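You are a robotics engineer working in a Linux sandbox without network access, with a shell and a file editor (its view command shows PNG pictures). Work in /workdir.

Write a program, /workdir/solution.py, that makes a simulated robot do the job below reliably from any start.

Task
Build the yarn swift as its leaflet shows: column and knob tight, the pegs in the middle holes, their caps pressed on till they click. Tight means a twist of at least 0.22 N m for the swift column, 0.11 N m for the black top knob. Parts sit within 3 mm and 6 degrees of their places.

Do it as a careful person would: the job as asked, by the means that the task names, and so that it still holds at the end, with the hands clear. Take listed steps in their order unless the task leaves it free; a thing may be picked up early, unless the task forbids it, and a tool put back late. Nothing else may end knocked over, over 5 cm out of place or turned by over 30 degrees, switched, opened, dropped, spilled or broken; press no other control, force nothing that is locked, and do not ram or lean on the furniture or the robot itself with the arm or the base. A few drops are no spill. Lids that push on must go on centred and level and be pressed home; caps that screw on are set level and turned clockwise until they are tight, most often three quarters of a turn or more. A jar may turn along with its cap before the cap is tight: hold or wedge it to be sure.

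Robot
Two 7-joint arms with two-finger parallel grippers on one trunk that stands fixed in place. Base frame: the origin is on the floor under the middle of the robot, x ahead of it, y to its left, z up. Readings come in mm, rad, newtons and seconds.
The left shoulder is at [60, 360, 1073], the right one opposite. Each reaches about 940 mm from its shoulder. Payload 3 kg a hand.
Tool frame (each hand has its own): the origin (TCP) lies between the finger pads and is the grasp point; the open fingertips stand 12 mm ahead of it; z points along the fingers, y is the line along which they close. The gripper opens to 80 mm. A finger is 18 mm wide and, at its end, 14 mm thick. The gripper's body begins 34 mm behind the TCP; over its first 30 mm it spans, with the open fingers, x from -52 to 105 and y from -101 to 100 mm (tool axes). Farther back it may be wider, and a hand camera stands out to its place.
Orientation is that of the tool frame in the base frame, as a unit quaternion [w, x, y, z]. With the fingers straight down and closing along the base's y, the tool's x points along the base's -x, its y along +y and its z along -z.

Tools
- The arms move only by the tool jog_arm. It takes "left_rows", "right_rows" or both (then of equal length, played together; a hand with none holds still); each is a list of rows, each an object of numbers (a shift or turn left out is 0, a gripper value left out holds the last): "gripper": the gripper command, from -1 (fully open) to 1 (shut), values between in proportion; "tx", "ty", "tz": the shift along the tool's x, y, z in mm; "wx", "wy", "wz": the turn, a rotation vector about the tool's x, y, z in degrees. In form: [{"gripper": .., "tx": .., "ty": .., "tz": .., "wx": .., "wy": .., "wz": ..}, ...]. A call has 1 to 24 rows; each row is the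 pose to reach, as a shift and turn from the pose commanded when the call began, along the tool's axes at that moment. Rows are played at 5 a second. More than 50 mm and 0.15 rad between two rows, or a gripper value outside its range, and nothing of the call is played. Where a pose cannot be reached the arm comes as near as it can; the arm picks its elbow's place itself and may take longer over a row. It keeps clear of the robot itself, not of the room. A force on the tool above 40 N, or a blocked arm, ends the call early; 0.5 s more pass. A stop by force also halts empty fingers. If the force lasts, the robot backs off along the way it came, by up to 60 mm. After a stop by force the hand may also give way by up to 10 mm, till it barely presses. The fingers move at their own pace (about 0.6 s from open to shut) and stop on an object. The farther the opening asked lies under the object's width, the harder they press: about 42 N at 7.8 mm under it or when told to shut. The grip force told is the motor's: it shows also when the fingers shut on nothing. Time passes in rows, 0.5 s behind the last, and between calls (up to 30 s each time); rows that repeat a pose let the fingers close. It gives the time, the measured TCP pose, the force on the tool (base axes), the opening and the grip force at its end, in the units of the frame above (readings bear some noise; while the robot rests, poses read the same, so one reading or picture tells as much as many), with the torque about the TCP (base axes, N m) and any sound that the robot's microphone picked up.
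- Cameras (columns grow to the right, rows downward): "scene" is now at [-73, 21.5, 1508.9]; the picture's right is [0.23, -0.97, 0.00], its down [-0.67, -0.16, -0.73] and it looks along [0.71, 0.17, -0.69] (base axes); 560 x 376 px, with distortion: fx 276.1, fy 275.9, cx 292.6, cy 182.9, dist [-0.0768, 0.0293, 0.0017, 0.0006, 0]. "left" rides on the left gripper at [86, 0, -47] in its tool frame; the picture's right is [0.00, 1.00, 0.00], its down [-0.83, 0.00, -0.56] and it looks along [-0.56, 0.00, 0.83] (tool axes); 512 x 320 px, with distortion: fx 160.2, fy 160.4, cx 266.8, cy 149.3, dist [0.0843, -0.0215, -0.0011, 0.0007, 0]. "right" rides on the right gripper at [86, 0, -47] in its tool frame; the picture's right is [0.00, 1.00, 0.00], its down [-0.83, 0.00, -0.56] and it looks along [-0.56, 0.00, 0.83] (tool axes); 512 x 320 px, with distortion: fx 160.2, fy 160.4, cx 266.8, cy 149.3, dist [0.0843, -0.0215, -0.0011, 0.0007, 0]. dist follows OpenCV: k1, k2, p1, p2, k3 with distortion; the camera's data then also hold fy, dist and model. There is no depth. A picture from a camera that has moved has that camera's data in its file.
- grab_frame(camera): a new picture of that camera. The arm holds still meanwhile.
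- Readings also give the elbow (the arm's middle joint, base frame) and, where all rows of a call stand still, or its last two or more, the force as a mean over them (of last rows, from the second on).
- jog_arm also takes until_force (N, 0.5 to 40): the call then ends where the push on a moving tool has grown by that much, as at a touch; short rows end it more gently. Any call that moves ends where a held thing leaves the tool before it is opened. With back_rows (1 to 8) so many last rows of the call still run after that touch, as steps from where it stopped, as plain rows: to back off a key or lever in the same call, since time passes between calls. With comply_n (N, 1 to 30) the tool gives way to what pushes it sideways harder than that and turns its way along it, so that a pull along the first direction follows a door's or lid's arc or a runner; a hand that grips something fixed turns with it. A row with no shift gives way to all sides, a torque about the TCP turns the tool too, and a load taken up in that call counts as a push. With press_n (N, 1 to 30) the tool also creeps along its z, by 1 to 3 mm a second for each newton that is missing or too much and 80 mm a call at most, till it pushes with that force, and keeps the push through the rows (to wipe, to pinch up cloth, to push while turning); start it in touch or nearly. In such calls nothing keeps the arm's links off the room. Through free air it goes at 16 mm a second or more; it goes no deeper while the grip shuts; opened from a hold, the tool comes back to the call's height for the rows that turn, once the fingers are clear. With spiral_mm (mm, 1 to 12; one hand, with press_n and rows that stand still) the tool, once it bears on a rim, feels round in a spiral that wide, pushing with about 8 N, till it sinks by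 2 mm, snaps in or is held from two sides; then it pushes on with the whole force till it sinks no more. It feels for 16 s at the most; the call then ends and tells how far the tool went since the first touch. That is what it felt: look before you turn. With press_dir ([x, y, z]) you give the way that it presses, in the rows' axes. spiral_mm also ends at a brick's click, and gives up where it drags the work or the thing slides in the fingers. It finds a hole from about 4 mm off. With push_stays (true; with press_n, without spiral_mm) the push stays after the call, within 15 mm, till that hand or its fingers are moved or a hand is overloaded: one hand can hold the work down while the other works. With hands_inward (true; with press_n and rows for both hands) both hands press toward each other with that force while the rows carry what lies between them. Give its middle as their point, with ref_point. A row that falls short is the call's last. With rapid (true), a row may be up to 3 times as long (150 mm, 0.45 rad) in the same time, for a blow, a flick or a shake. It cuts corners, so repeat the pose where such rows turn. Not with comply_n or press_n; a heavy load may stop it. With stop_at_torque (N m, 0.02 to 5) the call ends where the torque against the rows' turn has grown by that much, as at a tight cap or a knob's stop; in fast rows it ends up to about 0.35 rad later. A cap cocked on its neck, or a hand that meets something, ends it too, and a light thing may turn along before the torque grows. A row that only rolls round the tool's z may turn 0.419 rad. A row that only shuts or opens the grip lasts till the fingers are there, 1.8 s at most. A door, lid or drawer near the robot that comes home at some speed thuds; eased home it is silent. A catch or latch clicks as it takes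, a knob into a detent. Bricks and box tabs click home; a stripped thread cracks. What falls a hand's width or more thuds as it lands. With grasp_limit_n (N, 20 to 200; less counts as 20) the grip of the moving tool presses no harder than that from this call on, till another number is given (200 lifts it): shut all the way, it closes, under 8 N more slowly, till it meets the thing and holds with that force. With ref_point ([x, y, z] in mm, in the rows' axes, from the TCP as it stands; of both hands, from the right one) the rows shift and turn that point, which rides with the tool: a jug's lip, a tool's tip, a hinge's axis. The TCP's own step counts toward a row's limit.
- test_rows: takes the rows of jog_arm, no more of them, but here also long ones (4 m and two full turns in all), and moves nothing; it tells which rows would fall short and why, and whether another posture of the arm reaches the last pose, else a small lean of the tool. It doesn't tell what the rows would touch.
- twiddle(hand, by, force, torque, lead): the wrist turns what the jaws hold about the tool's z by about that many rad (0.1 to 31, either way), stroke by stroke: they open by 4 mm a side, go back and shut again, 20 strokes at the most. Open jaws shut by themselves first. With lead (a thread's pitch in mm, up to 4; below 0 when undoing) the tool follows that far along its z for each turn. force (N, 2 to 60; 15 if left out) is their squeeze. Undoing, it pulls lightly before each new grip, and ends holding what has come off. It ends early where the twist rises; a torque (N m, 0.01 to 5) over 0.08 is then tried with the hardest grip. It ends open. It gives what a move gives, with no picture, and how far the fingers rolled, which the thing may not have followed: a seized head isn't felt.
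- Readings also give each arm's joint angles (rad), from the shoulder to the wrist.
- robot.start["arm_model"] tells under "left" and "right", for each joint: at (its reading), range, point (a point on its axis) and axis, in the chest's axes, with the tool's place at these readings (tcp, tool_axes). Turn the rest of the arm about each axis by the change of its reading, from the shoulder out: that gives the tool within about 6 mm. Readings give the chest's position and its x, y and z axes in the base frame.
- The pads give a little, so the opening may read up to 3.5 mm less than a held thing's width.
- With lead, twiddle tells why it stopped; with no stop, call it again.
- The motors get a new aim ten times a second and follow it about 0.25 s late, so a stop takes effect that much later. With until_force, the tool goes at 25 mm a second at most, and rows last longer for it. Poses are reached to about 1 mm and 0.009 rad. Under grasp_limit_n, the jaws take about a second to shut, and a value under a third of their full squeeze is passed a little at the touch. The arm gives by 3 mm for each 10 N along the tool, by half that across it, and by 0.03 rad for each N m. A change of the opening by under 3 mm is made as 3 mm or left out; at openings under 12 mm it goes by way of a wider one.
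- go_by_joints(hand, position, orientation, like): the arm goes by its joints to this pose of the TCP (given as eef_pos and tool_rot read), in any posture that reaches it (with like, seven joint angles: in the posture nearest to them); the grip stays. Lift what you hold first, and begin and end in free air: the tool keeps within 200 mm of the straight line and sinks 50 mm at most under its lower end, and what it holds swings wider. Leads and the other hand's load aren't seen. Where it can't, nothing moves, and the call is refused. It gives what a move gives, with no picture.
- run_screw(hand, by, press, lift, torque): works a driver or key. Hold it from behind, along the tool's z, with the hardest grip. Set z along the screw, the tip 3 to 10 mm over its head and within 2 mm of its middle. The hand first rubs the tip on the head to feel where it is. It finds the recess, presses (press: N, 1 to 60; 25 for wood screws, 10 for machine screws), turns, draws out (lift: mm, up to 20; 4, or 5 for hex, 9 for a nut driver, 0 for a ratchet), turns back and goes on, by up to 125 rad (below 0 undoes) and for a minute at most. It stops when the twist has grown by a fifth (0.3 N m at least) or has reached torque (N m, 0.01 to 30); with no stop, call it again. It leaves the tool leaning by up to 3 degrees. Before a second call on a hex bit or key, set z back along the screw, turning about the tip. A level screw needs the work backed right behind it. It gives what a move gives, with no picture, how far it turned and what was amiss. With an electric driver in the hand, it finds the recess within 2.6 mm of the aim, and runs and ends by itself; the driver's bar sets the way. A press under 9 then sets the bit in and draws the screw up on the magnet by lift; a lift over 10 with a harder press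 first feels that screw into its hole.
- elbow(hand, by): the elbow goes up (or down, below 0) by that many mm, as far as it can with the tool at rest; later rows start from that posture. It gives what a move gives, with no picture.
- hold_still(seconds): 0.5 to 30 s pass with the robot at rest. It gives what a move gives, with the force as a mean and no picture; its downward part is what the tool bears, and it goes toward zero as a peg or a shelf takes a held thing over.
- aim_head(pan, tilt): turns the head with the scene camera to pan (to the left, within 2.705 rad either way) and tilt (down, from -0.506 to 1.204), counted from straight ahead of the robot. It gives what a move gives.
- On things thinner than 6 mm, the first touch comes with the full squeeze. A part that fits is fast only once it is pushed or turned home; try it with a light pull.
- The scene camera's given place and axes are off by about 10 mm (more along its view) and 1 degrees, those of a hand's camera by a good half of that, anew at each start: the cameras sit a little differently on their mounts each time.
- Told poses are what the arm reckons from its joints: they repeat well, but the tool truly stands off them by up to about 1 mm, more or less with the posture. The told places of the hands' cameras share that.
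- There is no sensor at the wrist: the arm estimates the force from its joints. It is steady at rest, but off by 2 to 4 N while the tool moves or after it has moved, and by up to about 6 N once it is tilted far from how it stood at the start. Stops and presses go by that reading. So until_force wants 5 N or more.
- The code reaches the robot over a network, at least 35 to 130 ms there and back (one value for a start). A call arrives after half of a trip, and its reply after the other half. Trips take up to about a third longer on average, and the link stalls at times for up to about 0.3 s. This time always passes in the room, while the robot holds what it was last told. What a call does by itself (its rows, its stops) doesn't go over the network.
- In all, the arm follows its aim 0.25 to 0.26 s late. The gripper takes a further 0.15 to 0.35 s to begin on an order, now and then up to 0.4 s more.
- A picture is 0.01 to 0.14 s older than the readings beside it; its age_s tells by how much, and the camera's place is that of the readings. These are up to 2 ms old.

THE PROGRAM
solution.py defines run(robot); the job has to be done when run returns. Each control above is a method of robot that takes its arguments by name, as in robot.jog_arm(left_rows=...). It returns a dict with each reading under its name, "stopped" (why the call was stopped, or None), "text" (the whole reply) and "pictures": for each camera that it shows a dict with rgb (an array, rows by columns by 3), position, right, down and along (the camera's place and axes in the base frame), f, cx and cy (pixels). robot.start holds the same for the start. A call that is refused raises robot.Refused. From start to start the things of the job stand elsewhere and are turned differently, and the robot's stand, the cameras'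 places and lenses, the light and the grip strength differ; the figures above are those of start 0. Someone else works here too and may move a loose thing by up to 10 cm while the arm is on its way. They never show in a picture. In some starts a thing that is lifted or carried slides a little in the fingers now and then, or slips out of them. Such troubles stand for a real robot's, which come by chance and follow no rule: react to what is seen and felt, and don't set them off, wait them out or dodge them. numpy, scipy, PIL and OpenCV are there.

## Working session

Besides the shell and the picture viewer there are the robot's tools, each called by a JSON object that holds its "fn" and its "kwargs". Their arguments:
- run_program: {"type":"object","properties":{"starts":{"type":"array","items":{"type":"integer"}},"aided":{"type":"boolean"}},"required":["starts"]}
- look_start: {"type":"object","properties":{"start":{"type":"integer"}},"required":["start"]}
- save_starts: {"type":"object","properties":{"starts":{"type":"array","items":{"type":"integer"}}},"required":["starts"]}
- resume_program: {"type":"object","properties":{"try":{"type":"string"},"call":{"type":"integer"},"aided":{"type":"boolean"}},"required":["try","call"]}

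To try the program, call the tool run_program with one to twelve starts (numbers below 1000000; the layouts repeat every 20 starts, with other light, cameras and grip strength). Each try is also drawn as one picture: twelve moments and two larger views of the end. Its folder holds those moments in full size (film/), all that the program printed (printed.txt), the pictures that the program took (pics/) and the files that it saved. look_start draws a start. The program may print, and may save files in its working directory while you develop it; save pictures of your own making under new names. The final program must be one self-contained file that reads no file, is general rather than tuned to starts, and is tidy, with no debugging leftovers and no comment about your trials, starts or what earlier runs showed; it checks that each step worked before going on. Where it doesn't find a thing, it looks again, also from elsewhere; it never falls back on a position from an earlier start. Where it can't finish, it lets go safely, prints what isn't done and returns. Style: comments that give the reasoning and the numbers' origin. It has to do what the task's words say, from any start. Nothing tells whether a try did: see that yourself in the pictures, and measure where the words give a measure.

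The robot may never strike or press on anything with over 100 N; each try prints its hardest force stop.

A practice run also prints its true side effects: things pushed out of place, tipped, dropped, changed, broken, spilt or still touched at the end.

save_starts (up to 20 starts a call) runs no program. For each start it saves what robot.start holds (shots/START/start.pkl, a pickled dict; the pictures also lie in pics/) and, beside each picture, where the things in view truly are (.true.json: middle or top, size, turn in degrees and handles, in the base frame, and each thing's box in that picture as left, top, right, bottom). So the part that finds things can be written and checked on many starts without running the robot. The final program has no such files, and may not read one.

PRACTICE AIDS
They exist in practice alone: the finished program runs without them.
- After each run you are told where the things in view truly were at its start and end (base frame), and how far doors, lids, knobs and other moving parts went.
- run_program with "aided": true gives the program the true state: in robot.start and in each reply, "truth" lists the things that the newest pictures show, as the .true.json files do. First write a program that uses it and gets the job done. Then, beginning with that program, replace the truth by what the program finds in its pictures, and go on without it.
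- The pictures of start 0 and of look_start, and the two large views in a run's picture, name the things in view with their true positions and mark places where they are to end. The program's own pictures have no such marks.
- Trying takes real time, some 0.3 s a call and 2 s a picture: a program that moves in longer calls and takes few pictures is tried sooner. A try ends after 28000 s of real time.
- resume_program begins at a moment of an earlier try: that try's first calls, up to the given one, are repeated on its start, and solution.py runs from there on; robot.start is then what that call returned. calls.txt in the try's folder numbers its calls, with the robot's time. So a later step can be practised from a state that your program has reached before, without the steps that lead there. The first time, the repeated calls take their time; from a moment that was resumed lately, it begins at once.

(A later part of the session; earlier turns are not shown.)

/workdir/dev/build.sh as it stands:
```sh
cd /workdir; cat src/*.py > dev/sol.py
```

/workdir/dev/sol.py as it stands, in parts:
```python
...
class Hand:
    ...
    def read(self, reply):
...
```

```bash
cd /workdir; cat src/m_build.py src/n_run.py
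```

```text
# ---------------------------------------------------------------------------- the leaflet's steps

STROKE = 270 * DEG     # what is left of the last joint's range with room to spare at both ends
# The task asks for 0.22 and 0.11 N m; the knob's is raised to twice the reading's error.
TIGHT = {COLUMN: 0.22, KNOB: 0.14}
GAUGING = 48 * DEG     # the turn over which a twist is read; the shortest stroke is 60 degrees
RIM_HEIGHT = 52.0      # here the palm is 6 short of pressing on the spindle: 80 + 6 - 34


class Fitter(Handler):
    """Mounts the parts, and presses and screws them home."""

    def __init__(self, robot):
        super().__init__(robot)
        self.unfinished = []    # parts that are on the swift but not yet home

    def reach_for(self, poses, opening, *left_out, cost=0.0):
        """A hand that can take one of these poses, and the best one for it."""
        room = self.room(*left_out)
        for hand in self.busy_first():
            goal = room.best(hand, poses, opening, cost)
            if goal is not None:
                return hand, goal
        raise Trouble(f"no hand can get at the {left_out[0].kind.name}")

    def come_over(self, hand, goal, opening):
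        """Brings the open hand to 24 mm over a pose at the swift."""
        goal = raised(goal, 24)
        if apart(hand.aim, goal) < 4:
            hand.move(raised(hand.aim, goal[2, 3] - hand.aim[2, 3]), step=10)
            if abs(hand.opening - opening) > 2:
                hand.grip(opening)
            hand.roll_to(goal)
        else:
            self.go(hand, goal, self.room(), opening)

    def sweep(self, hand, part, height):
        """The longest clockwise turn that the hand can make over a part: its first pose and its
        angle."""
        poses = flat(*part.place[:2], 0, part.place[2]) @ TURNS @ tool_pose((0, 0, height), 0)
        poses = poses[np.argsort(-hand.side * hand.posture(poses).roll)]
        good = self.room(part).clear(hand, poses, WIDE)
        runs = [list(run) for ok, run in itertools.groupby(range(len(poses)), good.take) if ok]
        run = max(runs, key=len, default=[])
        if len(run) < 5:
            raise Trouble(f"there is no room to turn the {part.kind.name}")
        return poses[run[0]], min((len(run) - 1) * YAWS[1], STROKE)

    def wind_back(self, hand, part, height):
        """Brings the open fingers round a threaded part for a new stroke; returns its angle."""
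        start, angle = self.sweep(hand, part, height)
        self.come_over(hand, start, WIDE)
        self.refit_swift([self.look(hand)])
        hand.move(shifted(start, (part.place - start[:3, 3]) * (1, 1, 0)), step=8)
        return angle

    def clutch(self, hand, part, width, limit):
        hand.grip(limit=limit)
        if not -4 < hand.opening - width < 2:
            raise Trouble(f"the fingers closed to {hand.opening:.0f} mm on the {part.kind.name}")

    def run_down(self, hand, part, angle):
        """One stroke that screws the held part on, at most as far as its seat."""
        pitch = THREADS[part.kind][0]
        advance = min(pitch * angle / math.tau, self.swift.rise[part.kind])
        self.swift.rise[part.kind] -= advance
        self.swift.settle()
        # A push of about 8 N makes the thread take, and keeps the feet from turning along.
        hand.glide(raised(hand.aim, -2.5), 2.5)
        hand.roll(math.tau * advance / pitch, advance)
        hand.grip(WIDE)

    def clutch_rim(self, hand, column):
        """Holds the column by its rim with the palm pressing on the spindle, which keeps the feet
        from turning along.  The fingers slip at 0.27 to 0.45 N m, by the grip's strength.
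        Returns how far they can turn."""
        angle = self.wind_back(hand, column, RIM_HEIGHT)
        if not hand.press(29, 10):
            raise Trouble("the palm doesn't meet the column's spindle")
        self.clutch(hand, column, 34, 35)
        return angle

    def clutch_knob(self, hand, knob):
        """The same for the knob, on which the fingers slip at about 0.25 N m.  They push down with
        some 12 N: if they bore the swift's weight, it would spin with the knob still loose."""
        self.wind_back(hand, knob, KNOB.grip_height)
        self.clutch(hand, knob, KNOB.grip_width, 20)
        hand.glide(raised(hand.aim, -4), 2.5)
        return GAUGING + 5 * DEG    # the push wears off within twice as much slip

    def tighten(self, hand, part):
        """One stroke that ends with the fingers slipping, which spares the thread.  Returns whether
        the part is tight.  With its bias taken off, the arm's reading is good to 0.07 N m."""
        angle = (self.clutch_rim if part.kind is COLUMN else self.clutch_knob)(hand, part)
        hand.roll(angle - GAUGING, step=0.2)
        twist = hand.mean_twist(GAUGING, 24)
        hand.grip(WIDE)
        hand.move(raised(hand.aim, 20), step=5)
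        hand.roll(-GAUGING)
        twist -= hand.mean_twist(GAUGING, 24)
        print(f"The {part.kind.name} takes a twist of {twist:.2f} N m.")
        return twist > TIGHT[part.kind]

    def screw_home(self, part):
        kind = part.kind
        hand, _ = self.reach_for(part.pose @ grips(kind), WIDE, part)
        while self.swift.rise[kind] > 0.01:
            angle = self.wind_back(hand, part, kind.grip_height)
            self.clutch(hand, part, kind.grip_width, 20)
            self.run_down(hand, part, angle)
        if not any(self.tighten(hand, part) for _ in range(6)):
            raise Trouble(f"the {kind.name} doesn't get tight")

    def presses_flush(self, bar):
        """The wide open fingers, one on each half of a bar, push it level and down, and shift it
        to and fro if it catches.  Returns whether it got flush."""
        poses = bar.pose @ TURNS[6::12] @ tool_pose((0, 0, bar.kind.size[2] + 13), 0)
        hand, flush = self.reach_for(poses, 80, bar)
        self.come_over(hand, flush, 80)
        for _ in range(4):
            hand.glide(raised(flush, -4.5), 3, until_force=TOUCH)
            if hand.pose[2, 3] < flush[2, 3] + 0.5:
                return True
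            caught = raised(flush, hand.pose[2, 3] - 4 - flush[2, 3])
            hand.play([caught @ pose((0, y, 0)) for y in (0, 2, 2, -2, -2, 0, 0)])
        return False

    def lower_anew(self, bar):
        """A bar that has rolled onto one edge of the notch only wedges under a push.  The fingers
        shut on what stands out of it, which levels it, lift it free and let it down again."""
        poses = bar.pose @ TURNS[::12] @ tool_pose((0, 0, bar.kind.size[2] + 13), 0)
        opening = bar.kind.grip_width + 16
        hand, low = self.reach_for(poses, opening, bar)
        self.come_over(hand, low, opening)
        hand.glide(low, 5, until_force=TOUCH)
        hand.grip()
        if hand.holds(bar.kind):
            hand.move(raised(low, 7), step=3)
            self.feel_in(hand, raised(low, 5), [2.5, 5], CIRCLES)
        hand.grip(opening)

    def lap_home(self, bar):
        """A lapping bar is let go half way down, and may catch there."""
        for _ in range(3):
            if self.presses_flush(bar):
                return
            self.lower_anew(bar)
        raise Trouble(f"the {bar.kind.name} doesn't go flush")

    def click_on(self, hand, cap):
        """Pushes the held cap down till it snaps, at 14 to 18 N.  The arms rock down by 9 mm
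        under that and must be level again when the fingers open, or the peg is thrown up."""
        hand.press(26, 12)
        self.swift.settle()
        rest = holding(hand, cap.pose, hand.aim)
        hand.glide(raised(rest, min(hand.pose[2, 3] + 9 - rest[2, 3], 0)), 2)

    def press_cap(self, cap):
        """Presses a cap that hasn't clicked with the shut fingers' tips."""
        self.swift.settle()
        poses = cap.pose @ TURNS @ tool_pose((0, 0, CAP.size[2] + 12 + 10), 0)
        hand, over = self.reach_for(poses, 0, cap)
        self.come_over(hand, over, 0)
        hand.move(over, step=8)
        pressed = hand.press(27, 10 + 14)
        hand.glide(raised(over, 2), 1.5)
        if not pressed:
            raise Trouble("the fingers found nothing to press at a cap")

    def swing_back(self, hand):
        """Turns the arms back into place by the peg or cap that the hand holds."""
        askew, centre = self.swift.askew(), self.swift.foot.place
        angles = np.linspace(0, -askew, 2 + int(abs(askew) / (2 * DEG)))
        way = [pose(swung(hand.aim, centre, angle)[:3, 3], hand.aim[:3, :3]) for angle in angles]
        room = self.room(*self.swift.built())
        if abs(askew) > 2 * DEG and room.clear(hand, np.array(way), hand.opening + 16).all():
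            hand.move(*way[1:])
            arm = self.swift.part(PALE_ARM)
            put(self.swift.poses_if(arm, swung(arm.pose, centre, -askew)))

    def set_straight(self, peg):
        """Shuts the fingers round where a peg should stand, which rights it if it is wedged, and
        turns the arms back by it."""
        lean, riders = unit(peg.pose[:3, 2] * (1, 1, 0)), self.swift.with_riders(peg)
        top = [part for part in riders if part.present][-1]
        self.swift.settle()
        poses = top.pose @ grips(top.kind)
        hand, goal = self.reach_for(poses, 76, *riders, cost=8 * np.abs(poses[:, :3, 0] @ lean))
        self.go(hand, raised(goal, 45), self.room(), 76)
        if not hand.glide(goal, 5, until_force=TOUCH):
            raise Trouble("the fingers met something at a peg")
        self.clutch(hand, top, top.kind.grip_width, 20)
        self.swing_back(hand)
        hand.grip(top.kind.grip_width + 16)

    def lift(self, move):
        """Carries the whole swift over the loose parts to another place."""
        hand, handle, foot = move.hand, move.thing, self.swift.foot
        self.come_over(hand, move.start, WIDE)
        self.refit_swift([self.look(hand)])
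        start = shifted(move.start, (handle.place - move.start[:3, 3]) * (1, 1, 0))
        hand.move(start, step=5, until_force=TOUCH)
        hand.grip()
        if not 3 < hand.opening < handle.kind.grip_width + 2:    # the spindle's thread is 6 wide
            raise Trouble(f"the fingers closed to {hand.opening:.0f} mm on the {handle.kind.name}")
        try:
            hand.move(raised(start, LIFT), raised(move.end, LIFT), step=12)
        finally:
            hand.glide(raised(hand.aim, start[2, 3] - hand.aim[2, 3]), 4, until_force=TOUCH)
            hand.grip(WIDE)
            put(self.swift.poses_if(foot, shifted(foot.pose, (hand.aim - start)[:3, 3])))
        self.refit_swift(self.withdraw(hand, handle))

    def mount(self, move):
        hand, seat, kind = move.hand, move.target, move.thing.kind
        near, angle = self.sweep(hand, seat, kind.grip_height) if kind in THREADS else (move.end, 0)
        self.take(move)
        if kind is STUDDED_FOOT:
            return self.refit_swift(self.set_down(move), seat)
        clicks = hand.clicks
        self.insert(hand, seat, near)
        if kind is CAP and hand.clicks == clicks:
            self.click_on(hand, seat)
        self.put_down(hand, seat)
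        if kind in (CROSS_FOOT, DARK_ARM, *THREADS) or kind is CAP and hand.clicks == clicks:
            self.unfinished.append(seat)
        if kind in THREADS:
            self.swift.rise[kind] = math.prod(THREADS[kind])
            return self.run_down(hand, seat, angle)
        if kind in (PEG, CAP):
            self.swing_back(hand)
        hand.grip(move.opening)
        if seat not in self.unfinished:
            self.refit_swift(self.withdraw(hand, seat), seat)

    def finish(self, part):
        """Whatever it takes to get a part home that is on its seat."""
        work = {CROSS_FOOT: self.lap_home, DARK_ARM: self.lap_home, COLUMN: self.screw_home,
                KNOB: self.screw_home, PEG: self.set_straight, CAP: self.press_cap}.get(part.kind)
        if work and part.present:
            work(part)
            self.refit_swift(self.withdraw(self.busy, part), part)
        self.unfinished.remove(part)


# ---------------------------------------------------------------------------- the whole job

MOST_STEPS, MOST_TROUBLES = 120, 14    # a job that goes smoothly takes about 30 steps


class Builder(Fitter):
    """Decides on each next step, and takes stock anew after any trouble."""

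    def __init__(self, robot):
        super().__init__(robot)
        self.move = None         # the one under way
        self.unsure = False      # whether things may no longer be where they are thought to be
        self.stuck = False       # whether the last plan found no move
        self.straightened = []   # pegs, once for each time
        self.done = False

    def prepare(self):
        self.survey()
        rack = [thing for thing in self.things if thing.kind is RACK]
        loose = [thing for thing in self.things if thing.kind is not RACK]
        self.swift = Swift(choose_site(self.bench, self.hands, rack, loose))

    def next_move(self):
        self.swift.settle()
        loose, seats = self.loose(), self.swift.empty_seats()
        if all(thing.kind is not seats[0].kind for thing in loose):
            raise Trouble(f"the {seats[0].kind.name} is nowhere to be seen")
        fixed = [thing for thing in self.things if thing not in loose]
        plan = Plan(self.bench, self.hands, fixed, loose, seats)
        # Often a fresh look is enough, so the swift is only moved if that didn't help.
        move = plan.next_move() or (plan.lift() if self.stuck else None)
        self.stuck = move is None
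        if self.stuck:
            for hand in self.hands:
                hand.mishaps.clear()
            raise Trouble(f"no hand can get the {seats[0].kind.name} to its seat")
        return move

    def make(self, move):
        self.move = move
        try:
            skills = {"mount": self.mount, "drag": self.drag, "lift": self.lift}
            skills.get(move.how, self.carry)(move)
        except Changed:
            pass
        except Trouble:
            move.hand.mishaps += [move.start, move.end]
            raise

    def straighten(self, pegs):
        """Puts one of these pegs down for setting straight, unless that was done thrice."""
        peg = min(pegs, key=self.straightened.count, default=None)
        if peg is not None and self.straightened.count(peg) < 3:
            self.straightened.append(peg)
            self.unfinished.append(peg)

    def inspect(self):
        """The last look, from all round and from high enough to show the caps."""
        swift = self.swift
        self.refit_swift(self.look_near(swift.foot.place, height=200), *swift.outermost())
        pegs = [part for part in swift.parts if part.kind is PEG]
        self.straighten(swift.leaning or pegs * (abs(swift.askew()) > 4.5 * DEG))
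        self.done = not self.unfinished

    def free_hand(self):
        """Puts back what the hand still holds, and lifts it clear of whatever has happened."""
        hand, move = self.busy, self.move
        if hand is None:
            return
        if hand.error(hand.aim) > 15:
            hand.aim = hand.pose.copy()
        if hand.keeps_load():
            hand.retreat(40)
            self.set_down(replace(move, target=move.thing, end=move.start, release=np.eye(4)), True)
        else:
            self.forgotten += [move.thing] if hand.load else []
            hand.load = None
            hand.grip(min(hand.opening + 10, 80))
        hand.retreat(max(TABLE_Z + 200 - hand.aim[2, 3], 0))

    def check_swift(self, views):
        swift, foot = self.swift, self.swift.foot
        swift.fit(views, self.scene())
        if Evidence(views, foot, self.scene()).denies() and len(swift.built()) > 1:
            starts = [swift.poses_if(foot, guess.pose @ turn) for turn in TURNS[:7:6]
                      for guess in guesses(views, self.bench, STUDDED_FOOT, 3)]
            best_fit(views, [swift.parts], self.scene(), LYING_FLAT, [FROM_AFAR], [{}, *starts])
            swift.fit(views, self.scene())
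        for part in swift.outermost():
            if Evidence(views, part, self.scene()).denies():
                self.forget(part)

    def lies_on(self, seat, thing):
        """Whether a thing that was found is on that seat; if so, it is noted there.  A cap on a
        leaning peg is up to 25 off."""
        kind, off = seat.kind, inv(seat.pose) @ thing.pose
        aside = math.hypot(*off[:2, 3])
        height = max(ENTRIES[kind][1], 0) + (7.5 if kind in (PEG, CAP) else 2.5)
        if aside > (25 if kind is CAP else 4) or not -5 < off[2, 3] < height or tilt_of(off) > 0.35:
            return False
        if kind is PALE_ARM:
            put(self.swift.poses_if(seat, seat.pose @ flat(0, 0, yaw_of(off), 0)))
        seat.present = True
        self.things.append(seat)
        self.straighten([self.swift.bearer[seat]] * (aside > 4))
        self.unfinished += [seat] * (seat not in self.unfinished)
        return True

    def seek(self, views, kind, least):
        """Searches for a part that may lie anyhow, and looks closely at the likeliest place."""
        empty = self.swift.empty_seats()
        seats = [seat for seat in empty if seat.kind is kind is empty[0].kind is not STUDDED_FOOT]
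        hints = [raised(seat.pose, height) for seat in seats for height in (0, *ENTRIES[kind])]
        hints += [thing.pose for thing in self.forgotten if thing.kind is kind]
        guess, _ = find_fallen(views, self.bench, kind, self.scene(), hints)
        if guess is None:
            return
        self.things.append(guess)    # the hand has to keep clear of it meanwhile
        try:
            views += self.look_near(guess.middle)
        finally:
            self.things.remove(guess)
        thing, evidence = find_fallen(views, self.bench, kind, self.scene(), hints + [guess.pose])
        if (thing is None or evidence.merit < least or evidence.seen < 12
                or any(self.lies_on(seat, thing) for seat in seats)):
            return
        if not thing.racked:
            tidy_pose(thing)
            nudge(nearest_views(views, thing), thing, self.scene())
        self.things.append(thing)

    def take_stock(self):
        """Looks the bench over, and searches for whatever isn't where it was."""
        views = [view for hand in self.busy_first() for view in self.overview(hand)]
        if self.swift.built():
            self.check_swift(views)
        for thing in self.loose():
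            evidence = self.fit_loose(nearest_views(views, thing), thing, [FROM_NEAR])
            if evidence.seen > 8 and evidence.score < 0.2:
                self.forget(thing)
        # A part's merit is mostly over 0.58, a look-alike's under 0.52; less has to do in the end.
        for least, more in zip((0.58, 0.55, 0.5, 0.45), self.more_views()):
            views += more
            for kind in self.missing(KIT):
                self.seek(views, kind, least)
            if not self.missing(KIT):
                break
        self.forgotten = []

    def step(self):
        if self.unsure or self.forgotten:
            self.free_hand()
            if self.swift:
                self.take_stock()
            self.unsure = False
        elif self.swift is None:
            self.prepare()
        elif self.unfinished:
            self.finish(self.unfinished[0])
        elif self.swift.empty_seats():
            self.make(self.next_move())
            self.straighten(self.swift.leaning)
        else:
            self.inspect()

    def build(self):
        troubles = 0
        for _ in range(MOST_STEPS):
            try:
                self.step()
            except (Trouble, self.robot.Refused) as trouble:
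                print(f"Trouble: {trouble}.")
                troubles, self.unsure = troubles + 1, True
            if self.done or troubles > MOST_TROUBLES:
                return

    def leave(self):
        """Takes the hands away, empty."""
        try:
            if not self.done:
                self.free_hand()
            self.park(self.busy and self.unseen_room())
        except (Trouble, self.robot.Refused) as trouble:
            print(f"The hand could not be taken all the way back: {trouble}.")

    def report(self):
        if self.swift is None:
            return "Not done: the swift wasn't begun."
        swift = self.swift
        faults = [f"the {part.kind.name} isn't on" for part in swift.empty_seats()]
        faults += [f"the {part.kind.name} isn't home" for part in self.unfinished]
        faults += ["a peg leans"] * len(swift.leaning)
        if self.done and not faults:
            return "The yarn swift is built."
        return "Not done: " + ("; ".join(faults) or "the last check") + "."


def run(robot):
    builder = Builder(robot)
    try:
        builder.build()
    finally:
        builder.leave()
        print(builder.report())
```

```bash
cd /workdir; bash dev/build.sh; cp dev/sol.py solution.py; python3 -c "import ast;ast.parse(open('solution.py').read())"; grep -n "open(\|pickle\|truth" solution.py; cp -r src dev/src_059; df -h /workdir | tail -1; du -sh runs
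```

```text
/dev/vda        252G   21G   61G  25% /
18G	runs
```

{"fn": "run_program", "kwargs": {"starts": [1000,1001,1002,1003,1004,1005,1006,1007,1008,1009,1010,1011], "aided": false}}

```text
start 1000: the program ran to its end; ended at 1176 s after 793 calls; force stops 0; side effects: none; picture: runs/059_start1000/film.png
truly, at the start (base frame, mm): studded swift foot middle [769.0, 238.0, 762.0], turned -93.0 degrees; cross foot middle [708.0, 55.0, 756.0], turned -3.0 degrees; white bearing ring middle [684.0, 258.0, 748.0], turned 171.0 degrees; brass washer middle [853.0, 336.0, 747.0], turned -160.0 degrees; pale swift arm middle [758.0, 399.0, 755.0], turned -1.0 degrees; dark swift arm middle [785.0, 500.0, 755.0], turned -2.0 degrees; skein peg middle [630.0, -11.0, 791.0], turned -90.0 degrees; skein peg middle [672.0, -11.0, 791.0], turned -90.0 degrees; skein peg middle [714.0, -11.0, 791.0], turned -90.0 degrees; skein peg middle [756.0, -11.0, 791.0], turned -90.0 degrees; swift column middle [849.0, 219.0, 785.0], turned -177.0 degrees; black top knob middle [853.0, 124.0, 757.0], turned 175.0 degrees; green peg cap middle [630.0, -67.0, 754.0], turned -38.0 degrees; green peg cap middle [752.0, -55.0, 754.0], turned -97.0 degrees; green peg cap middle [866.0, -49.0, 754.0], turned -98.0 degrees; green peg cap middle [895.0, 63.0, 754.0], turned 88.0 degrees
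truly, at the end (base frame, mm): studded swift foot middle [721.0, 175.0, 762.0], turned -21.0 degrees; cross foot middle [721.0, 175.0, 756.0], turned -111.0 degrees; brass washer middle [721.0, 175.0, 835.0], turned 161.0 degrees; pale swift arm middle [721.0, 174.0, 823.0], turned -19.0 degrees; dark swift arm middle [721.0, 174.0, 823.0], turned -111.0 degrees; skein peg middle [763.0, 282.0, 861.0], turned 135.0 degrees; skein peg middle [829.0, 136.0, 861.0], turned -155.0 degrees; skein peg middle [679.0, 67.0, 861.0], turned -171.0 degrees; skein peg middle [612.0, 212.0, 861.0], turned -100.0 degrees; swift column middle [721.0, 175.0, 807.0], turned -65.0 degrees; black top knob middle [721.0, 175.0, 851.0], turned -27.0 degrees; green peg cap middle [829.0, 136.0, 902.0], turned -90.0 degrees; green peg cap middle [612.0, 212.0, 902.0], turned -25.0 degrees; green peg cap middle [679.0, 67.0, 902.0], turned -135.0 degrees; green peg cap middle [763.0, 282.0, 902.0], turned 87.0 degrees; black end cap middle [598.0, 623.0, 751.0], turned -90.0 degrees
The column takes a twist of 0.48 N m.
The black knob takes a twist of 0.39 N m.
The yarn swift is built.

start 1001: the program ran to its end; ended at 1230 s after 797 calls; force stops 0; side effects: none; picture: runs/059_start1001/film.png
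truly, at the start (base frame, mm): studded swift foot middle [696.0, 176.0, 762.0], turned -91.0 degrees; cross foot middle [674.0, 4.0, 756.0], turned -4.0 degrees; white bearing ring middle [822.0, 254.0, 748.0], turned 108.0 degrees; brass washer middle [759.0, 295.0, 747.0], turned 153.0 degrees; pale swift arm middle [710.0, 351.0, 755.0], turned 3.0 degrees; dark swift arm middle [700.0, 450.0, 755.0], turned 4.0 degrees; skein peg middle [582.0, -57.0, 791.0], turned -90.0 degrees; skein peg middle [624.0, -57.0, 791.0], turned -90.0 degrees; skein peg middle [666.0, -57.0, 791.0], turned -90.0 degrees; skein peg middle [708.0, -57.0, 791.0], turned -90.0 degrees; swift column middle [843.0, -74.0, 785.0], turned -160.0 degrees; black top knob middle [793.0, 94.0, 757.0], turned -171.0 degrees; green peg cap middle [582.0, -117.0, 754.0], turned -46.0 degrees; green peg cap middle [640.0, -115.0, 754.0], turned -100.0 degrees; green peg cap middle [781.0, -65.0, 754.0], turned 30.0 degrees; green peg cap middle [899.0, -86.0, 754.0], turned 94.0 degrees
truly, at the end (base frame, mm): studded swift foot middle [671.0, 168.0, 762.0], turned -3.0 degrees; cross foot middle [670.0, 167.0, 756.0], turned -93.0 degrees; brass washer middle [671.0, 168.0, 835.0], turned -103.0 degrees; pale swift arm middle [670.0, 168.0, 823.0], turned 0.0 degrees; dark swift arm middle [670.0, 168.0, 823.0], turned -91.0 degrees; skein peg middle [669.0, 53.0, 861.0], turned -88.0 degrees; skein peg middle [555.0, 169.0, 861.0], turned 75.0 degrees; skein peg middle [672.0, 283.0, 861.0], turned -134.0 degrees; skein peg middle [785.0, 167.0, 861.0], turned -75.0 degrees; swift column middle [671.0, 168.0, 807.0], turned -13.0 degrees; black top knob middle [671.0, 168.0, 851.0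], turned 100.0 degrees; green peg cap middle [785.0, 167.0, 902.0], turned 73.0 degrees; green peg cap middle [672.0, 283.0, 902.0], turned -98.0 degrees; green peg cap middle [555.0, 169.0, 902.0], turned 138.0 degrees; green peg cap middle [669.0, 53.0, 902.0], turned 156.0 degrees; black end cap middle [548.0, 573.0, 751.0], turned -90.0 degrees
The column takes a twist of 0.35 N m.
The black knob takes a twist of 0.33 N m.
The yarn swift is built.

start 1002: the program ran to its end; ended at 1213 s after 820 calls; force stops 0; side effects: none; picture: runs/059_start1002/film.png
truly, at the start (base frame, mm): studded swift foot middle [818.0, 260.0, 762.0], turned -110.0 degrees; cross foot middle [695.0, 108.0, 756.0], turned -97.0 degrees; white bearing ring middle [650.0, 332.0, 748.0], turned 20.0 degrees; brass washer middle [626.0, 130.0, 747.0], turned 121.0 degrees; pale swift arm middle [729.0, 461.0, 755.0], turned 2.0 degrees; dark swift arm middle [765.0, 410.0, 755.0], turned 0.0 degrees; skein peg middle [627.0, -49.0, 791.0], turned -94.0 degrees; skein peg middle [669.0, -52.0, 791.0], turned -94.0 degrees; skein peg middle [711.0, -55.0, 791.0], turned -94.0 degrees; skein peg middle [753.0, -58.0, 791.0], turned -94.0 degrees; swift column middle [867.0, 70.0, 785.0], turned -131.0 degrees; black top knob middle [909.0, -100.0, 757.0], turned -96.0 degrees; green peg cap middle [604.0, -135.0, 754.0], turned -177.0 degrees; green peg cap middle [784.0, -106.0, 754.0], turned -113.0 degrees; green peg cap middle [856.0, -137.0, 754.0], turned 0.0 degrees; green peg cap middle [771.0, 2.0, 754.0], turned 2.0 degrees
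truly, at the end (base frame, mm): studded swift foot middle [731.0, 217.0, 762.0], turned -31.0 degrees; cross foot middle [731.0, 217.0, 756.0], turned 59.0 degrees; brass washer middle [731.0, 217.0, 835.0], turned 72.0 degrees; pale swift arm middle [730.0, 217.0, 823.0], turned -30.0 degrees; dark swift arm middle [730.0, 217.0, 823.0], turned -122.0 degrees; skein peg middle [791.0, 314.0, 861.0], turned -131.0 degrees; skein peg middle [830.0, 159.0, 861.0], turned -89.0 degrees; skein peg middle [630.0, 274.0, 861.0], turned -94.0 degrees; skein peg middle [669.0, 119.0, 861.0], turned -78.0 degrees; swift column middle [731.0, 217.0, 807.0], turned -9.0 degrees; black top knob middle [731.0, 217.0, 851.0], turned 5.0 degrees; green peg cap middle [630.0, 274.0, 902.0], turned -168.0 degrees; green peg cap middle [669.0, 119.0, 902.0], turned -148.0 degrees; green peg cap middle [830.0, 159.0, 902.0], turned 134.0 degrees; green peg cap middle [791.0, 314.0, 902.0], turned 77.0 degrees; black end cap middle [598.0, 573.0, 751.0], turned -90.0 degrees
The column takes a twist of 0.45 N m.
The black knob takes a twist of 0.43 N m.
The yarn swift is built.

start 1003: the program ran to its end; ended at 1221 s after 828 calls; force stops 0; side effects: none; picture: runs/059_start1003/film.png
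truly, at the start (base frame, mm): studded swift foot middle [729.0, 203.0, 762.0], turned -86.0 degrees; cross foot middle [708.0, -2.0, 756.0], turned -2.0 degrees; white bearing ring middle [617.0, 270.0, 748.0], turned -38.0 degrees; brass washer middle [593.0, 113.0, 747.0], turned 156.0 degrees; pale swift arm middle [689.0, 362.0, 755.0], turned -180.0 degrees; dark swift arm middle [695.0, 424.0, 755.0], turned -5.0 degrees; skein peg middle [582.0, -57.0, 791.0], turned -90.0 degrees; skein peg middle [624.0, -57.0, 791.0], turned -90.0 degrees; skein peg middle [666.0, -57.0, 791.0], turned -90.0 degrees; skein peg middle [708.0, -57.0, 791.0], turned -90.0 degrees; swift column middle [911.0, -107.0, 785.0], turned 27.0 degrees; black top knob middle [830.0, 108.0, 757.0], turned 169.0 degrees; green peg cap middle [669.0, 92.0, 754.0], turned 117.0 degrees; green peg cap middle [561.0, -111.0, 754.0], turned -91.0 degrees; green peg cap middle [654.0, -108.0, 754.0], turned 84.0 degrees; green peg cap middle [788.0, -125.0, 754.0], turned -174.0 degrees
truly, at the end (base frame, mm): studded swift foot middle [668.0, 186.0, 762.0], turned -2.0 degrees; cross foot middle [668.0, 186.0, 756.0], turned -91.0 degrees; brass washer middle [668.0, 186.0, 835.0], turned 171.0 degrees; pale swift arm middle [668.0, 186.0, 823.0], turned 180.0 degrees; dark swift arm middle [668.0, 186.0, 823.0], turned -91.0 degrees; skein peg middle [667.0, 71.0, 861.0], turned -92.0 degrees; skein peg middle [553.0, 187.0, 861.0], turned -78.0 degrees; skein peg middle [670.0, 301.0, 861.0], turned -167.0 degrees; skein peg middle [783.0, 186.0, 861.0], turned -61.0 degrees; swift column middle [668.0, 186.0, 807.0], turned 179.0 degrees; black top knob middle [668.0, 186.0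, 851.0], turned 31.0 degrees; green peg cap middle [667.0, 71.0, 902.0], turned 147.0 degrees; green peg cap middle [783.0, 186.0, 902.0], turned 0.0 degrees; green peg cap middle [670.0, 301.0, 902.0], turned 84.0 degrees; green peg cap middle [553.0, 187.0, 902.0], turned -54.0 degrees; black end cap middle [548.0, 573.0, 751.0], turned -90.0 degrees
The column takes a twist of 0.48 N m.
Trouble: the dark arm doesn't show where it should be.
The black knob takes a twist of 0.40 N m.
The yarn swift is built.

start 1004: the program ran to its end; ended at 1156 s after 778 calls; force stops 0; side effects: none; picture: runs/059_start1004/film.png
truly, at the start (base frame, mm): studded swift foot middle [631.0, 14.0, 762.0], turned 176.0 degrees; cross foot middle [477.0, -51.0, 756.0], turned -43.0 degrees; white bearing ring middle [768.0, 234.0, 748.0], turned 56.0 degrees; brass washer middle [814.0, 205.0, 747.0], turned 65.0 degrees; pale swift arm middle [718.0, 131.0, 755.0], turned -45.0 degrees; dark swift arm middle [760.0, 173.0, 755.0], turned -45.0 degrees; skein peg middle [369.0, -48.0, 791.0], turned -137.0 degrees; skein peg middle [398.0, -79.0, 791.0], turned -137.0 degrees; skein peg middle [426.0, -110.0, 791.0], turned -137.0 degrees; skein peg middle [455.0, -141.0, 791.0], turned -137.0 degrees; swift column middle [413.0, -178.0, 785.0], turned 9.0 degrees; black top knob middle [465.0, -229.0, 757.0], turned 62.0 degrees; green peg cap middle [289.0, -112.0, 754.0], turned 61.0 degrees; green peg cap middle [338.0, -156.0, 754.0], turned 154.0 degrees; green peg cap middle [498.0, -315.0, 754.0], turned 59.0 degrees; green peg cap middle [581.0, -184.0, 754.0], turned -105.0 degrees
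truly, at the end (base frame, mm): studded swift foot middle [618.0, 17.0, 762.0], turned 178.0 degrees; cross foot middle [618.0, 18.0, 756.0], turned -91.0 degrees; brass washer middle [619.0, 18.0, 835.0], turned -59.0 degrees; pale swift arm middle [618.0, 18.0, 823.0], turned 179.0 degrees; dark swift arm middle [619.0, 18.0, 823.0], turned -91.0 degrees; skein peg middle [733.0, 16.0, 861.0], turned -66.0 degrees; skein peg middle [622.0, 133.0, 861.0], turned -168.0 degrees; skein peg middle [503.0, 20.0, 861.0], turned -72.0 degrees; skein peg middle [616.0, -97.0, 861.0], turned -138.0 degrees; swift column middle [618.0, 17.0, 807.0], turned 93.0 degrees; black top knob middle [618.0, 17.0, 851.0], turned -101.0 degrees; green peg cap middle [503.0, 20.0, 902.0], turned 169.0 degrees; green peg cap middle [622.0, 133.0, 902.0], turned 164.0 degrees; green peg cap middle [733.0, 16.0, 902.0], turned 8.0 degrees; green peg cap middle [616.0, -97.0, 902.0], turned 163.0 degrees
Trouble: the cross foot doesn't show where it should be.
The column takes a twist of 0.30 N m.
The black knob takes a twist of 0.37 N m.
The yarn swift is built.

start 1005: the program ran to its end; ended at 1134 s after 748 calls; force stops 0; side effects: none; picture: runs/059_start1005/film.png
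truly, at the start (base frame, mm): studded swift foot middle [685.0, 63.0, 762.0], turned -179.0 degrees; cross foot middle [676.0, -89.0, 756.0], turned 25.0 degrees; white bearing ring middle [716.0, 122.0, 748.0], turned 158.0 degrees; brass washer middle [637.0, 142.0, 747.0], turned 4.0 degrees; pale swift arm middle [715.0, 200.0, 755.0], turned 0.0 degrees; dark swift arm middle [790.0, 300.0, 755.0], turned 5.0 degrees; skein peg middle [581.0, -190.0, 791.0], turned -95.0 degrees; skein peg middle [622.0, -194.0, 791.0], turned -95.0 degrees; skein peg middle [664.0, -198.0, 791.0], turned -95.0 degrees; skein peg middle [706.0, -201.0, 791.0], turned -95.0 degrees; swift column middle [789.0, -196.0, 785.0], turned 123.0 degrees; black top knob middle [895.0, -214.0, 757.0], turned -157.0 degrees; green peg cap middle [589.0, -294.0, 754.0], turned -51.0 degrees; green peg cap middle [656.0, -273.0, 754.0], turned 174.0 degrees; green peg cap middle [733.0, -285.0, 754.0], turned -170.0 degrees; green peg cap middle [844.0, -40.0, 754.0], turned 131.0 degrees
truly, at the end (base frame, mm): studded swift foot middle [655.0, 20.0, 762.0], turned 29.0 degrees; cross foot middle [655.0, 20.0, 756.0], turned 119.0 degrees; brass washer middle [655.0, 20.0, 835.0], turned -12.0 degrees; pale swift arm middle [655.0, 20.0, 823.0], turned -151.0 degrees; dark swift arm middle [655.0, 20.0, 823.0], turned -61.0 degrees; skein peg middle [710.0, -80.0, 861.0], turned -61.0 degrees; skein peg middle [756.0, 75.0, 861.0], turned 163.0 degrees; skein peg middle [554.0, -35.0, 861.0], turned -97.0 degrees; skein peg middle [600.0, 122.0, 861.0], turned -2.0 degrees; swift column middle [655.0, 20.0, 807.0], turned -95.0 degrees; black top knob middle [655.0, 20.0, 851.0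], turned 25.0 degrees; green peg cap middle [554.0, -35.0, 902.0], turned -68.0 degrees; green peg cap middle [600.0, 122.0, 902.0], turned -128.0 degrees; green peg cap middle [710.0, -80.0, 902.0], turned -95.0 degrees; green peg cap middle [756.0, 75.0, 902.0], turned 68.0 degrees; blue tension roller middle [540.0, 479.0, 757.0], turned -90.0 degrees
The column takes a twist of 0.42 N m.
The black knob takes a twist of 0.32 N m.
The yarn swift is built.

start 1006: the program ran to its end; ended at 1133 s after 769 calls; force stops 0; side effects: none; picture: runs/059_start1006/film.png
truly, at the start (base frame, mm): studded swift foot middle [621.0, 244.0, 762.0], turned -112.0 degrees; cross foot middle [651.0, 46.0, 756.0], turned 2.0 degrees; white bearing ring middle [751.0, 173.0, 748.0], turned 9.0 degrees; brass washer middle [523.0, 150.0, 747.0], turned -179.0 degrees; pale swift arm middle [665.0, 400.0, 755.0], turned 0.0 degrees; dark swift arm middle [648.0, 452.0, 755.0], turned -4.0 degrees; skein peg middle [532.0, -7.0, 791.0], turned -90.0 degrees; skein peg middle [574.0, -7.0, 791.0], turned -90.0 degrees; skein peg middle [616.0, -7.0, 791.0], turned -90.0 degrees; skein peg middle [658.0, -7.0, 791.0], turned -90.0 degrees; swift column middle [786.0, 314.0, 785.0], turned -133.0 degrees; black top knob middle [758.0, 235.0, 757.0], turned -28.0 degrees; green peg cap middle [517.0, 228.0, 754.0], turned -42.0 degrees; green peg cap middle [516.0, -65.0, 754.0], turned -82.0 degrees; green peg cap middle [769.0, -75.0, 754.0], turned 59.0 degrees; green peg cap middle [818.0, -96.0, 754.0], turned -134.0 degrees
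truly, at the end (base frame, mm): studded swift foot middle [648.0, 193.0, 762.0], turned -138.0 degrees; cross foot middle [648.0, 193.0, 756.0], turned -47.0 degrees; brass washer middle [647.0, 193.0, 835.0], turned 163.0 degrees; pale swift arm middle [647.0, 193.0, 823.0], turned -136.0 degrees; dark swift arm middle [647.0, 193.0, 823.0], turned -46.0 degrees; skein peg middle [727.0, 111.0, 861.0], turned -61.0 degrees; skein peg middle [565.0, 113.0, 861.0], turned 149.0 degrees; skein peg middle [567.0, 276.0, 861.0], turned -124.0 degrees; skein peg middle [730.0, 274.0, 861.0], turned 159.0 degrees; swift column middle [648.0, 193.0, 807.0], turned -69.0 degrees; black top knob middle [648.0, 193.0, 851.0], turned 119.0 degrees; green peg cap middle [727.0, 111.0, 902.0], turned -118.0 degrees; green peg cap middle [730.0, 274.0, 902.0], turned -130.0 degrees; green peg cap middle [565.0, 113.0, 902.0], turned 28.0 degrees; green peg cap middle [567.0, 276.0, 902.0], turned -134.0 degrees; black end cap middle [498.0, 623.0, 751.0], turned -90.0 degrees
The column takes a twist of 0.40 N m.
The black knob takes a twist of 0.30 N m.
The yarn swift is built.

start 1007: the program ran to its end; ended at 1059 s after 734 calls; force stops 0; side effects: none; picture: runs/059_start1007/film.png
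truly, at the start (base frame, mm): studded swift foot middle [614.0, 221.0, 762.0], turned -168.0 degrees; cross foot middle [603.0, 99.0, 756.0], turned 19.0 degrees; white bearing ring middle [615.0, 311.0, 748.0], turned 94.0 degrees; brass washer middle [537.0, 314.0, 747.0], turned 134.0 degrees; pale swift arm middle [654.0, 404.0, 755.0], turned -2.0 degrees; dark swift arm middle [749.0, 480.0, 755.0], turned 6.0 degrees; skein peg middle [548.0, 0.0, 791.0], turned -110.0 degrees; skein peg middle [587.0, -15.0, 791.0], turned -110.0 degrees; skein peg middle [627.0, -29.0, 791.0], turned -110.0 degrees; skein peg middle [666.0, -44.0, 791.0], turned -110.0 degrees; swift column middle [784.0, 141.0, 785.0], turned -132.0 degrees; black top knob middle [885.0, -29.0, 757.0], turned -117.0 degrees; green peg cap middle [485.0, -86.0, 754.0], turned -129.0 degrees; green peg cap middle [656.0, -100.0, 754.0], turned 86.0 degrees; green peg cap middle [784.0, 50.0, 754.0], turned 138.0 degrees; green peg cap middle [724.0, -90.0, 754.0], turned -37.0 degrees
truly, at the end (base frame, mm): studded swift foot middle [648.0, 215.0, 762.0], turned 163.0 degrees; cross foot middle [648.0, 215.0, 756.0], turned -106.0 degrees; brass washer middle [648.0, 214.0, 835.0], turned 163.0 degrees; pale swift arm middle [647.0, 214.0, 823.0], turned -16.0 degrees; dark swift arm middle [647.0, 214.0, 823.0], turned -107.0 degrees; skein peg middle [537.0, 247.0, 861.0], turned -83.0 degrees; skein peg middle [614.0, 105.0, 861.0], turned 118.0 degrees; skein peg middle [758.0, 182.0, 861.0], turned -61.0 degrees; skein peg middle [682.0, 324.0, 861.0], turned -119.0 degrees; swift column middle [648.0, 215.0, 807.0], turned -60.0 degrees; black top knob middle [648.0, 215.0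, 851.0], turned -131.0 degrees; green peg cap middle [537.0, 247.0, 902.0], turned -53.0 degrees; green peg cap middle [758.0, 182.0, 902.0], turned 161.0 degrees; green peg cap middle [682.0, 324.0, 902.0], turned 14.0 degrees; green peg cap middle [614.0, 105.0, 902.0], turned -88.0 degrees; black end cap middle [498.0, 623.0, 751.0], turned -90.0 degrees
The column takes a twist of 0.39 N m.
The black knob takes a twist of 0.33 N m.
The yarn swift is built.

start 1008: the program ran to its end; ended at 745 s after 359 calls; force stops 0; side effects: none; picture: runs/059_start1008/film.png
truly, at the start (base frame, mm): studded swift foot middle [760.0, 73.0, 762.0], turned -138.0 degrees; cross foot middle [634.0, -41.0, 756.0], turned -46.0 degrees; white bearing ring middle [674.0, 153.0, 748.0], turned 137.0 degrees; brass washer middle [634.0, 190.0, 747.0], turned -159.0 degrees; pale swift arm middle [867.0, 212.0, 755.0], turned -46.0 degrees; dark swift arm middle [930.0, 266.0, 755.0], turned -34.0 degrees; skein peg middle [503.0, -9.0, 791.0], turned -130.0 degrees; skein peg middle [535.0, -36.0, 791.0], turned -130.0 degrees; skein peg middle [568.0, -63.0, 791.0], turned -130.0 degrees; skein peg middle [600.0, -90.0, 791.0], turned -130.0 degrees; swift column middle [717.0, -261.0, 785.0], turned -154.0 degrees; black top knob middle [542.0, -167.0, 757.0], turned 67.0 degrees; green peg cap middle [582.0, 104.0, 754.0], turned 91.0 degrees; green peg cap middle [430.0, -3.0, 754.0], turned -164.0 degrees; green peg cap middle [754.0, -21.0, 754.0], turned -10.0 degrees; green peg cap middle [660.0, -165.0, 754.0], turned 19.0 degrees
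truly, at the end (base frame, mm): studded swift foot middle [738.0, 175.0, 762.0], turned -60.0 degrees; cross foot middle [634.0, -41.0, 756.0], turned -46.0 degrees; white bearing ring middle [586.0, 169.0, 748.0], turned 138.0 degrees; brass washer middle [531.0, 113.0, 747.0], turned -159.0 degrees; pale swift arm middle [867.0, 212.0, 755.0], turned -46.0 degrees; dark swift arm middle [930.0, 266.0, 755.0], turned -34.0 degrees; skein peg middle [503.0, -9.0, 791.0], turned -130.0 degrees; skein peg middle [535.0, -36.0, 791.0], turned -130.0 degrees; skein peg middle [568.0, -63.0, 791.0], turned -130.0 degrees; skein peg middle [600.0, -90.0, 791.0], turned -130.0 degrees; swift column middle [602.0, -212.0, 785.0], turned -79.0 degrees; black top knob middle [542.0, -167.0, 757.0], turned 67.0 degrees; green peg cap middle [446.0, -56.0, 754.0], turned 91.0 degrees; green peg cap middle [430.0, -3.0, 754.0], turned -164.0 degrees; green peg cap middle [754.0, -21.0, 754.0], turned -10.0 degrees; green peg cap middle [660.0, -165.0, 754.0], turned 19.0 degrees
Trouble: the pale arm doesn't show where it should be.
Trouble: no hand can get the cross foot to its seat.
Trouble: no hand can get the cross foot to its seat.
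Trouble: no hand can get the cross foot to its seat.
Trouble: no hand can get the cross foot to its seat.
Trouble: no hand can get the cross foot to its seat.
Trouble: no hand can get the cross foot to its seat.
Trouble: no hand can get the cross foot to its seat.
Trouble: no hand can get the cross foot to its seat.
Trouble: no hand can get the cross foot to its seat.
Trouble: no hand can get the cross foot to its seat.
Trouble: no hand can get the cross foot to its seat.
Trouble: no hand can get the cross foot to its seat.
Trouble: no hand can get the cross foot to its seat.
Trouble: no hand can get the cross foot to its seat.
Not done: the cross foot isn't on; the column isn't on; the white ring isn't on; the pale arm isn't on; the dark arm isn't on; the brass washer isn't on; the black knob isn't on; the peg isn't on; the peg isn't on; the peg isn't on; the peg isn't on; the green cap isn't on; the green cap isn't on; the green cap isn't on; the green cap isn't on.

start 1009: the program ran to its end; ended at 7006 s after 3788 calls; force stops 0; side effects: ys peg1 on the floor; ys guard1 on the floor; picture: runs/059_start1009/film.png
truly, at the start (base frame, mm): studded swift foot middle [647.0, 127.0, 762.0], turned 37.0 degrees; cross foot middle [738.0, -89.0, 756.0], turned -2.0 degrees; white bearing ring middle [825.0, 112.0, 748.0], turned 162.0 degrees; brass washer middle [817.0, 185.0, 747.0], turned -150.0 degrees; pale swift arm middle [710.0, 252.0, 755.0], turned 0.0 degrees; dark swift arm middle [704.0, 322.0, 755.0], turned -9.0 degrees; skein peg middle [613.0, -185.0, 791.0], turned -75.0 degrees; skein peg middle [654.0, -174.0, 791.0], turned -75.0 degrees; skein peg middle [694.0, -163.0, 791.0], turned -75.0 degrees; skein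 peg middle [735.0, -152.0, 791.0], turned -75.0 degrees; swift column middle [747.0, -7.0, 785.0], turned -81.0 degrees; black top knob middle [812.0, -151.0, 757.0], turned 70.0 degrees; green peg cap middle [595.0, -37.0, 754.0], turned -15.0 degrees; green peg cap middle [653.0, -239.0, 754.0], turned 83.0 degrees; green peg cap middle [929.0, -205.0, 754.0], turned 96.0 degrees; green peg cap middle [858.0, -229.0, 754.0], turned -119.0 degrees
truly, at the end (base frame, mm): studded swift foot middle [705.0, 116.0, 762.0], turned -168.0 degrees; cross foot middle [705.0, 116.0, 756.0], turned -78.0 degrees; brass washer middle [705.0, 115.0, 835.0], turned 116.0 degrees; pale swift arm middle [705.0, 115.0, 823.0], turned 13.0 degrees; dark swift arm middle [705.0, 115.0, 823.0], turned -78.0 degrees; skein peg middle [817.0, 140.0, 861.0], turned 89.0 degrees; skein peg middle [531.0, 378.0, 9.0], turned 148.0 degrees; skein peg middle [593.0, 89.0, 861.0], turned -119.0 degrees; skein peg middle [729.0, 3.0, 861.0], turned -33.0 degrees; swift column middle [705.0, 116.0, 807.0], turned 25.0 degrees; black top knob middle [705.0, 116.0, 851.0], turned 29.0 degrees; green peg cap middle [817.0, 140.0, 902.0], turned 117.0 degrees; green peg cap middle [729.0, 2.0, 902.0], turned 151.0 degrees; green peg cap middle [593.0, 89.0, 902.0], turned -177.0 degrees; blue tension roller middle [540.0, 529.0, 757.0], turned -90.0 degrees; black end cap middle [548.0, 473.0, 751.0], turned -90.0 degrees
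Trouble: the cross foot doesn't go flush.
The column takes a twist of 0.39 N m.
Trouble: the fingers closed to 0 mm on the black knob.
Trouble: no hand can get the black knob to its seat.
The black knob takes a twist of 0.32 N m.
Trouble: the green cap doesn't show where it should be.
Trouble: the right hand was stopped: stopped in row 11 (right hand): the held thing left the tool; the commanded pose is now the measured one.
Trouble: the right hand was stopped: stopped in row 3 (right hand): the held thing left the tool; the commanded pose is now the measured one.
Trouble: row 2 steps farther than a row can; nothing moved.
Trouble: no hand can get the peg to its seat.
Trouble: the left hand was stopped: stopped in row 2 (left hand): the held thing left the tool; the commanded pose is now the measured one.
Trouble: the peg is nowhere to be seen.
Trouble: the peg is nowhere to be seen.
Trouble: the peg is nowhere to be seen.
Trouble: the peg is nowhere to be seen.
Not done: the peg isn't on; the green cap isn't on.

start 1010: the program ran to its end; ended at 1125 s after 777 calls; force stops 0; side effects: none; picture: runs/059_start1010/film.png
truly, at the start (base frame, mm): studded swift foot middle [715.0, 125.0, 762.0], turned -90.0 degrees; cross foot middle [666.0, -43.0, 756.0], turned -173.0 degrees; white bearing ring middle [643.0, 60.0, 748.0], turned 11.0 degrees; brass washer middle [641.0, 225.0, 747.0], turned -99.0 degrees; pale swift arm middle [699.0, 302.0, 755.0], turned -5.0 degrees; dark swift arm middle [725.0, 373.0, 755.0], turned 4.0 degrees; skein peg middle [577.0, -115.0, 791.0], turned -88.0 degrees; skein peg middle [619.0, -114.0, 791.0], turned -88.0 degrees; skein peg middle [661.0, -113.0, 791.0], turned -88.0 degrees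; skein peg middle [703.0, -112.0, 791.0], turned -88.0 degrees; swift column middle [765.0, -136.0, 785.0], turned 121.0 degrees; black top knob middle [879.0, -175.0, 757.0], turned 73.0 degrees; green peg cap middle [561.0, -191.0, 754.0], turned 45.0 degrees; green peg cap middle [620.0, -187.0, 754.0], turned -95.0 degrees; green peg cap middle [813.0, -192.0, 754.0], turned 67.0 degrees; green peg cap middle [772.0, 108.0, 754.0], turned -51.0 degrees
truly, at the end (base frame, mm): studded swift foot middle [637.0, 158.0, 762.0], turned -46.0 degrees; cross foot middle [637.0, 158.0, 756.0], turned 44.0 degrees; brass washer middle [637.0, 158.0, 835.0], turned 164.0 degrees; pale swift arm middle [637.0, 158.0, 823.0], turned -46.0 degrees; dark swift arm middle [637.0, 158.0, 823.0], turned -136.0 degrees; skein peg middle [719.0, 238.0, 861.0], turned -158.0 degrees; skein peg middle [716.0, 75.0, 861.0], turned -88.0 degrees; skein peg middle [555.0, 78.0, 861.0], turned 179.0 degrees; skein peg middle [558.0, 241.0, 861.0], turned -121.0 degrees; swift column middle [637.0, 158.0, 807.0], turned -92.0 degrees; black top knob middle [637.0, 158.0, 851.0], turned -121.0 degrees; green peg cap middle [555.0, 78.0, 902.0], turned 2.0 degrees; green peg cap middle [558.0, 241.0, 902.0], turned -49.0 degrees; green peg cap middle [716.0, 75.0, 902.0], turned 152.0 degrees; green peg cap middle [719.0, 238.0, 902.0], turned -65.0 degrees; black end cap middle [548.0, 523.0, 751.0], turned -90.0 degrees
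Trouble: the brass washer doesn't show where it should be.
The column takes a twist of 0.29 N m.
The black knob takes a twist of 0.27 N m.
The yarn swift is built.

start 1011: the program ran to its end; ended at 3257 s after 1796 calls; force stops 0; side effects: ys peg0 on the floor; ys guard2 on the floor; picture: runs/059_start1011/film.png
truly, at the start (base frame, mm): studded swift foot middle [646.0, 179.0, 762.0], turned -122.0 degrees; cross foot middle [611.0, -28.0, 756.0], turned -47.0 degrees; white bearing ring middle [786.0, 57.0, 748.0], turned -150.0 degrees; brass washer middle [765.0, -2.0, 747.0], turned -57.0 degrees; pale swift arm middle [846.0, 211.0, 755.0], turned -48.0 degrees; dark swift arm middle [911.0, 268.0, 755.0], turned -53.0 degrees; skein peg middle [503.0, -1.0, 791.0], turned -137.0 degrees; skein peg middle [532.0, -31.0, 791.0], turned -137.0 degrees; skein peg middle [561.0, -62.0, 791.0], turned -137.0 degrees; skein peg middle [589.0, -93.0, 791.0], turned -137.0 degrees; swift column middle [725.0, -275.0, 785.0], turned 138.0 degrees; black top knob middle [667.0, -232.0, 757.0], turned -127.0 degrees; green peg cap middle [443.0, -48.0, 754.0], turned 149.0 degrees; green peg cap middle [483.0, -108.0, 754.0], turned -108.0 degrees; green peg cap middle [693.0, 64.0, 754.0], turned -157.0 degrees; green peg cap middle [567.0, -170.0, 754.0], turned -128.0 degrees
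truly, at the end (base frame, mm): studded swift foot middle [729.0, 199.0, 762.0], turned 1.0 degrees; cross foot middle [728.0, 199.0, 756.0], turned -89.0 degrees; brass washer middle [729.0, 199.0, 835.0], turned 50.0 degrees; pale swift arm middle [729.0, 199.0, 823.0], turned -1.0 degrees; dark swift arm middle [729.0, 199.0, 823.0], turned -91.0 degrees; skein peg middle [99.0, -248.0, 9.0], turned 4.0 degrees; skein peg middle [614.0, 200.0, 861.0], turned -76.0 degrees; skein peg middle [730.0, 314.0, 861.0], turned 166.0 degrees; skein peg middle [844.0, 197.0, 861.0], turned -46.0 degrees; swift column middle [729.0, 199.0, 807.0], turned -170.0 degrees; black top knob middle [729.0, 199.0, 851.0], turned 105.0 degrees; green peg cap middle [614.0, 201.0, 902.0], turned -119.0 degrees; green peg cap middle [730.0, 314.0, 902.0], turned -103.0 degrees; green peg cap middle [134.0, -227.0, 12.0], turned 124.0 degrees; green peg cap middle [844.0, 197.0, 902.0], turned -37.0 degrees
The column takes a twist of 0.35 N m.
Trouble: the black knob didn't go onto its seat.
The black knob takes a twist of 0.31 N m.
Trouble: the green cap doesn't show where it should be.
Trouble: no hand can get the peg to its seat.
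Trouble: no hand can get the peg to its seat.
Trouble: no hand can get the peg to its seat.
Trouble: no hand can get the peg to its seat.
Trouble: no hand can get the peg to its seat.
Trouble: no hand can get the peg to its seat.
Trouble: no hand can get the peg to its seat.
Trouble: no hand can get the peg to its seat.
Trouble: no hand can get the peg to its seat.
Trouble: no hand can get the peg to its seat.
Trouble: no hand can get the peg to its seat.
Trouble: no hand can get the peg to its seat.
Trouble: no hand can get the peg to its seat.
Not done: the peg isn't on; the green cap isn't on.
```

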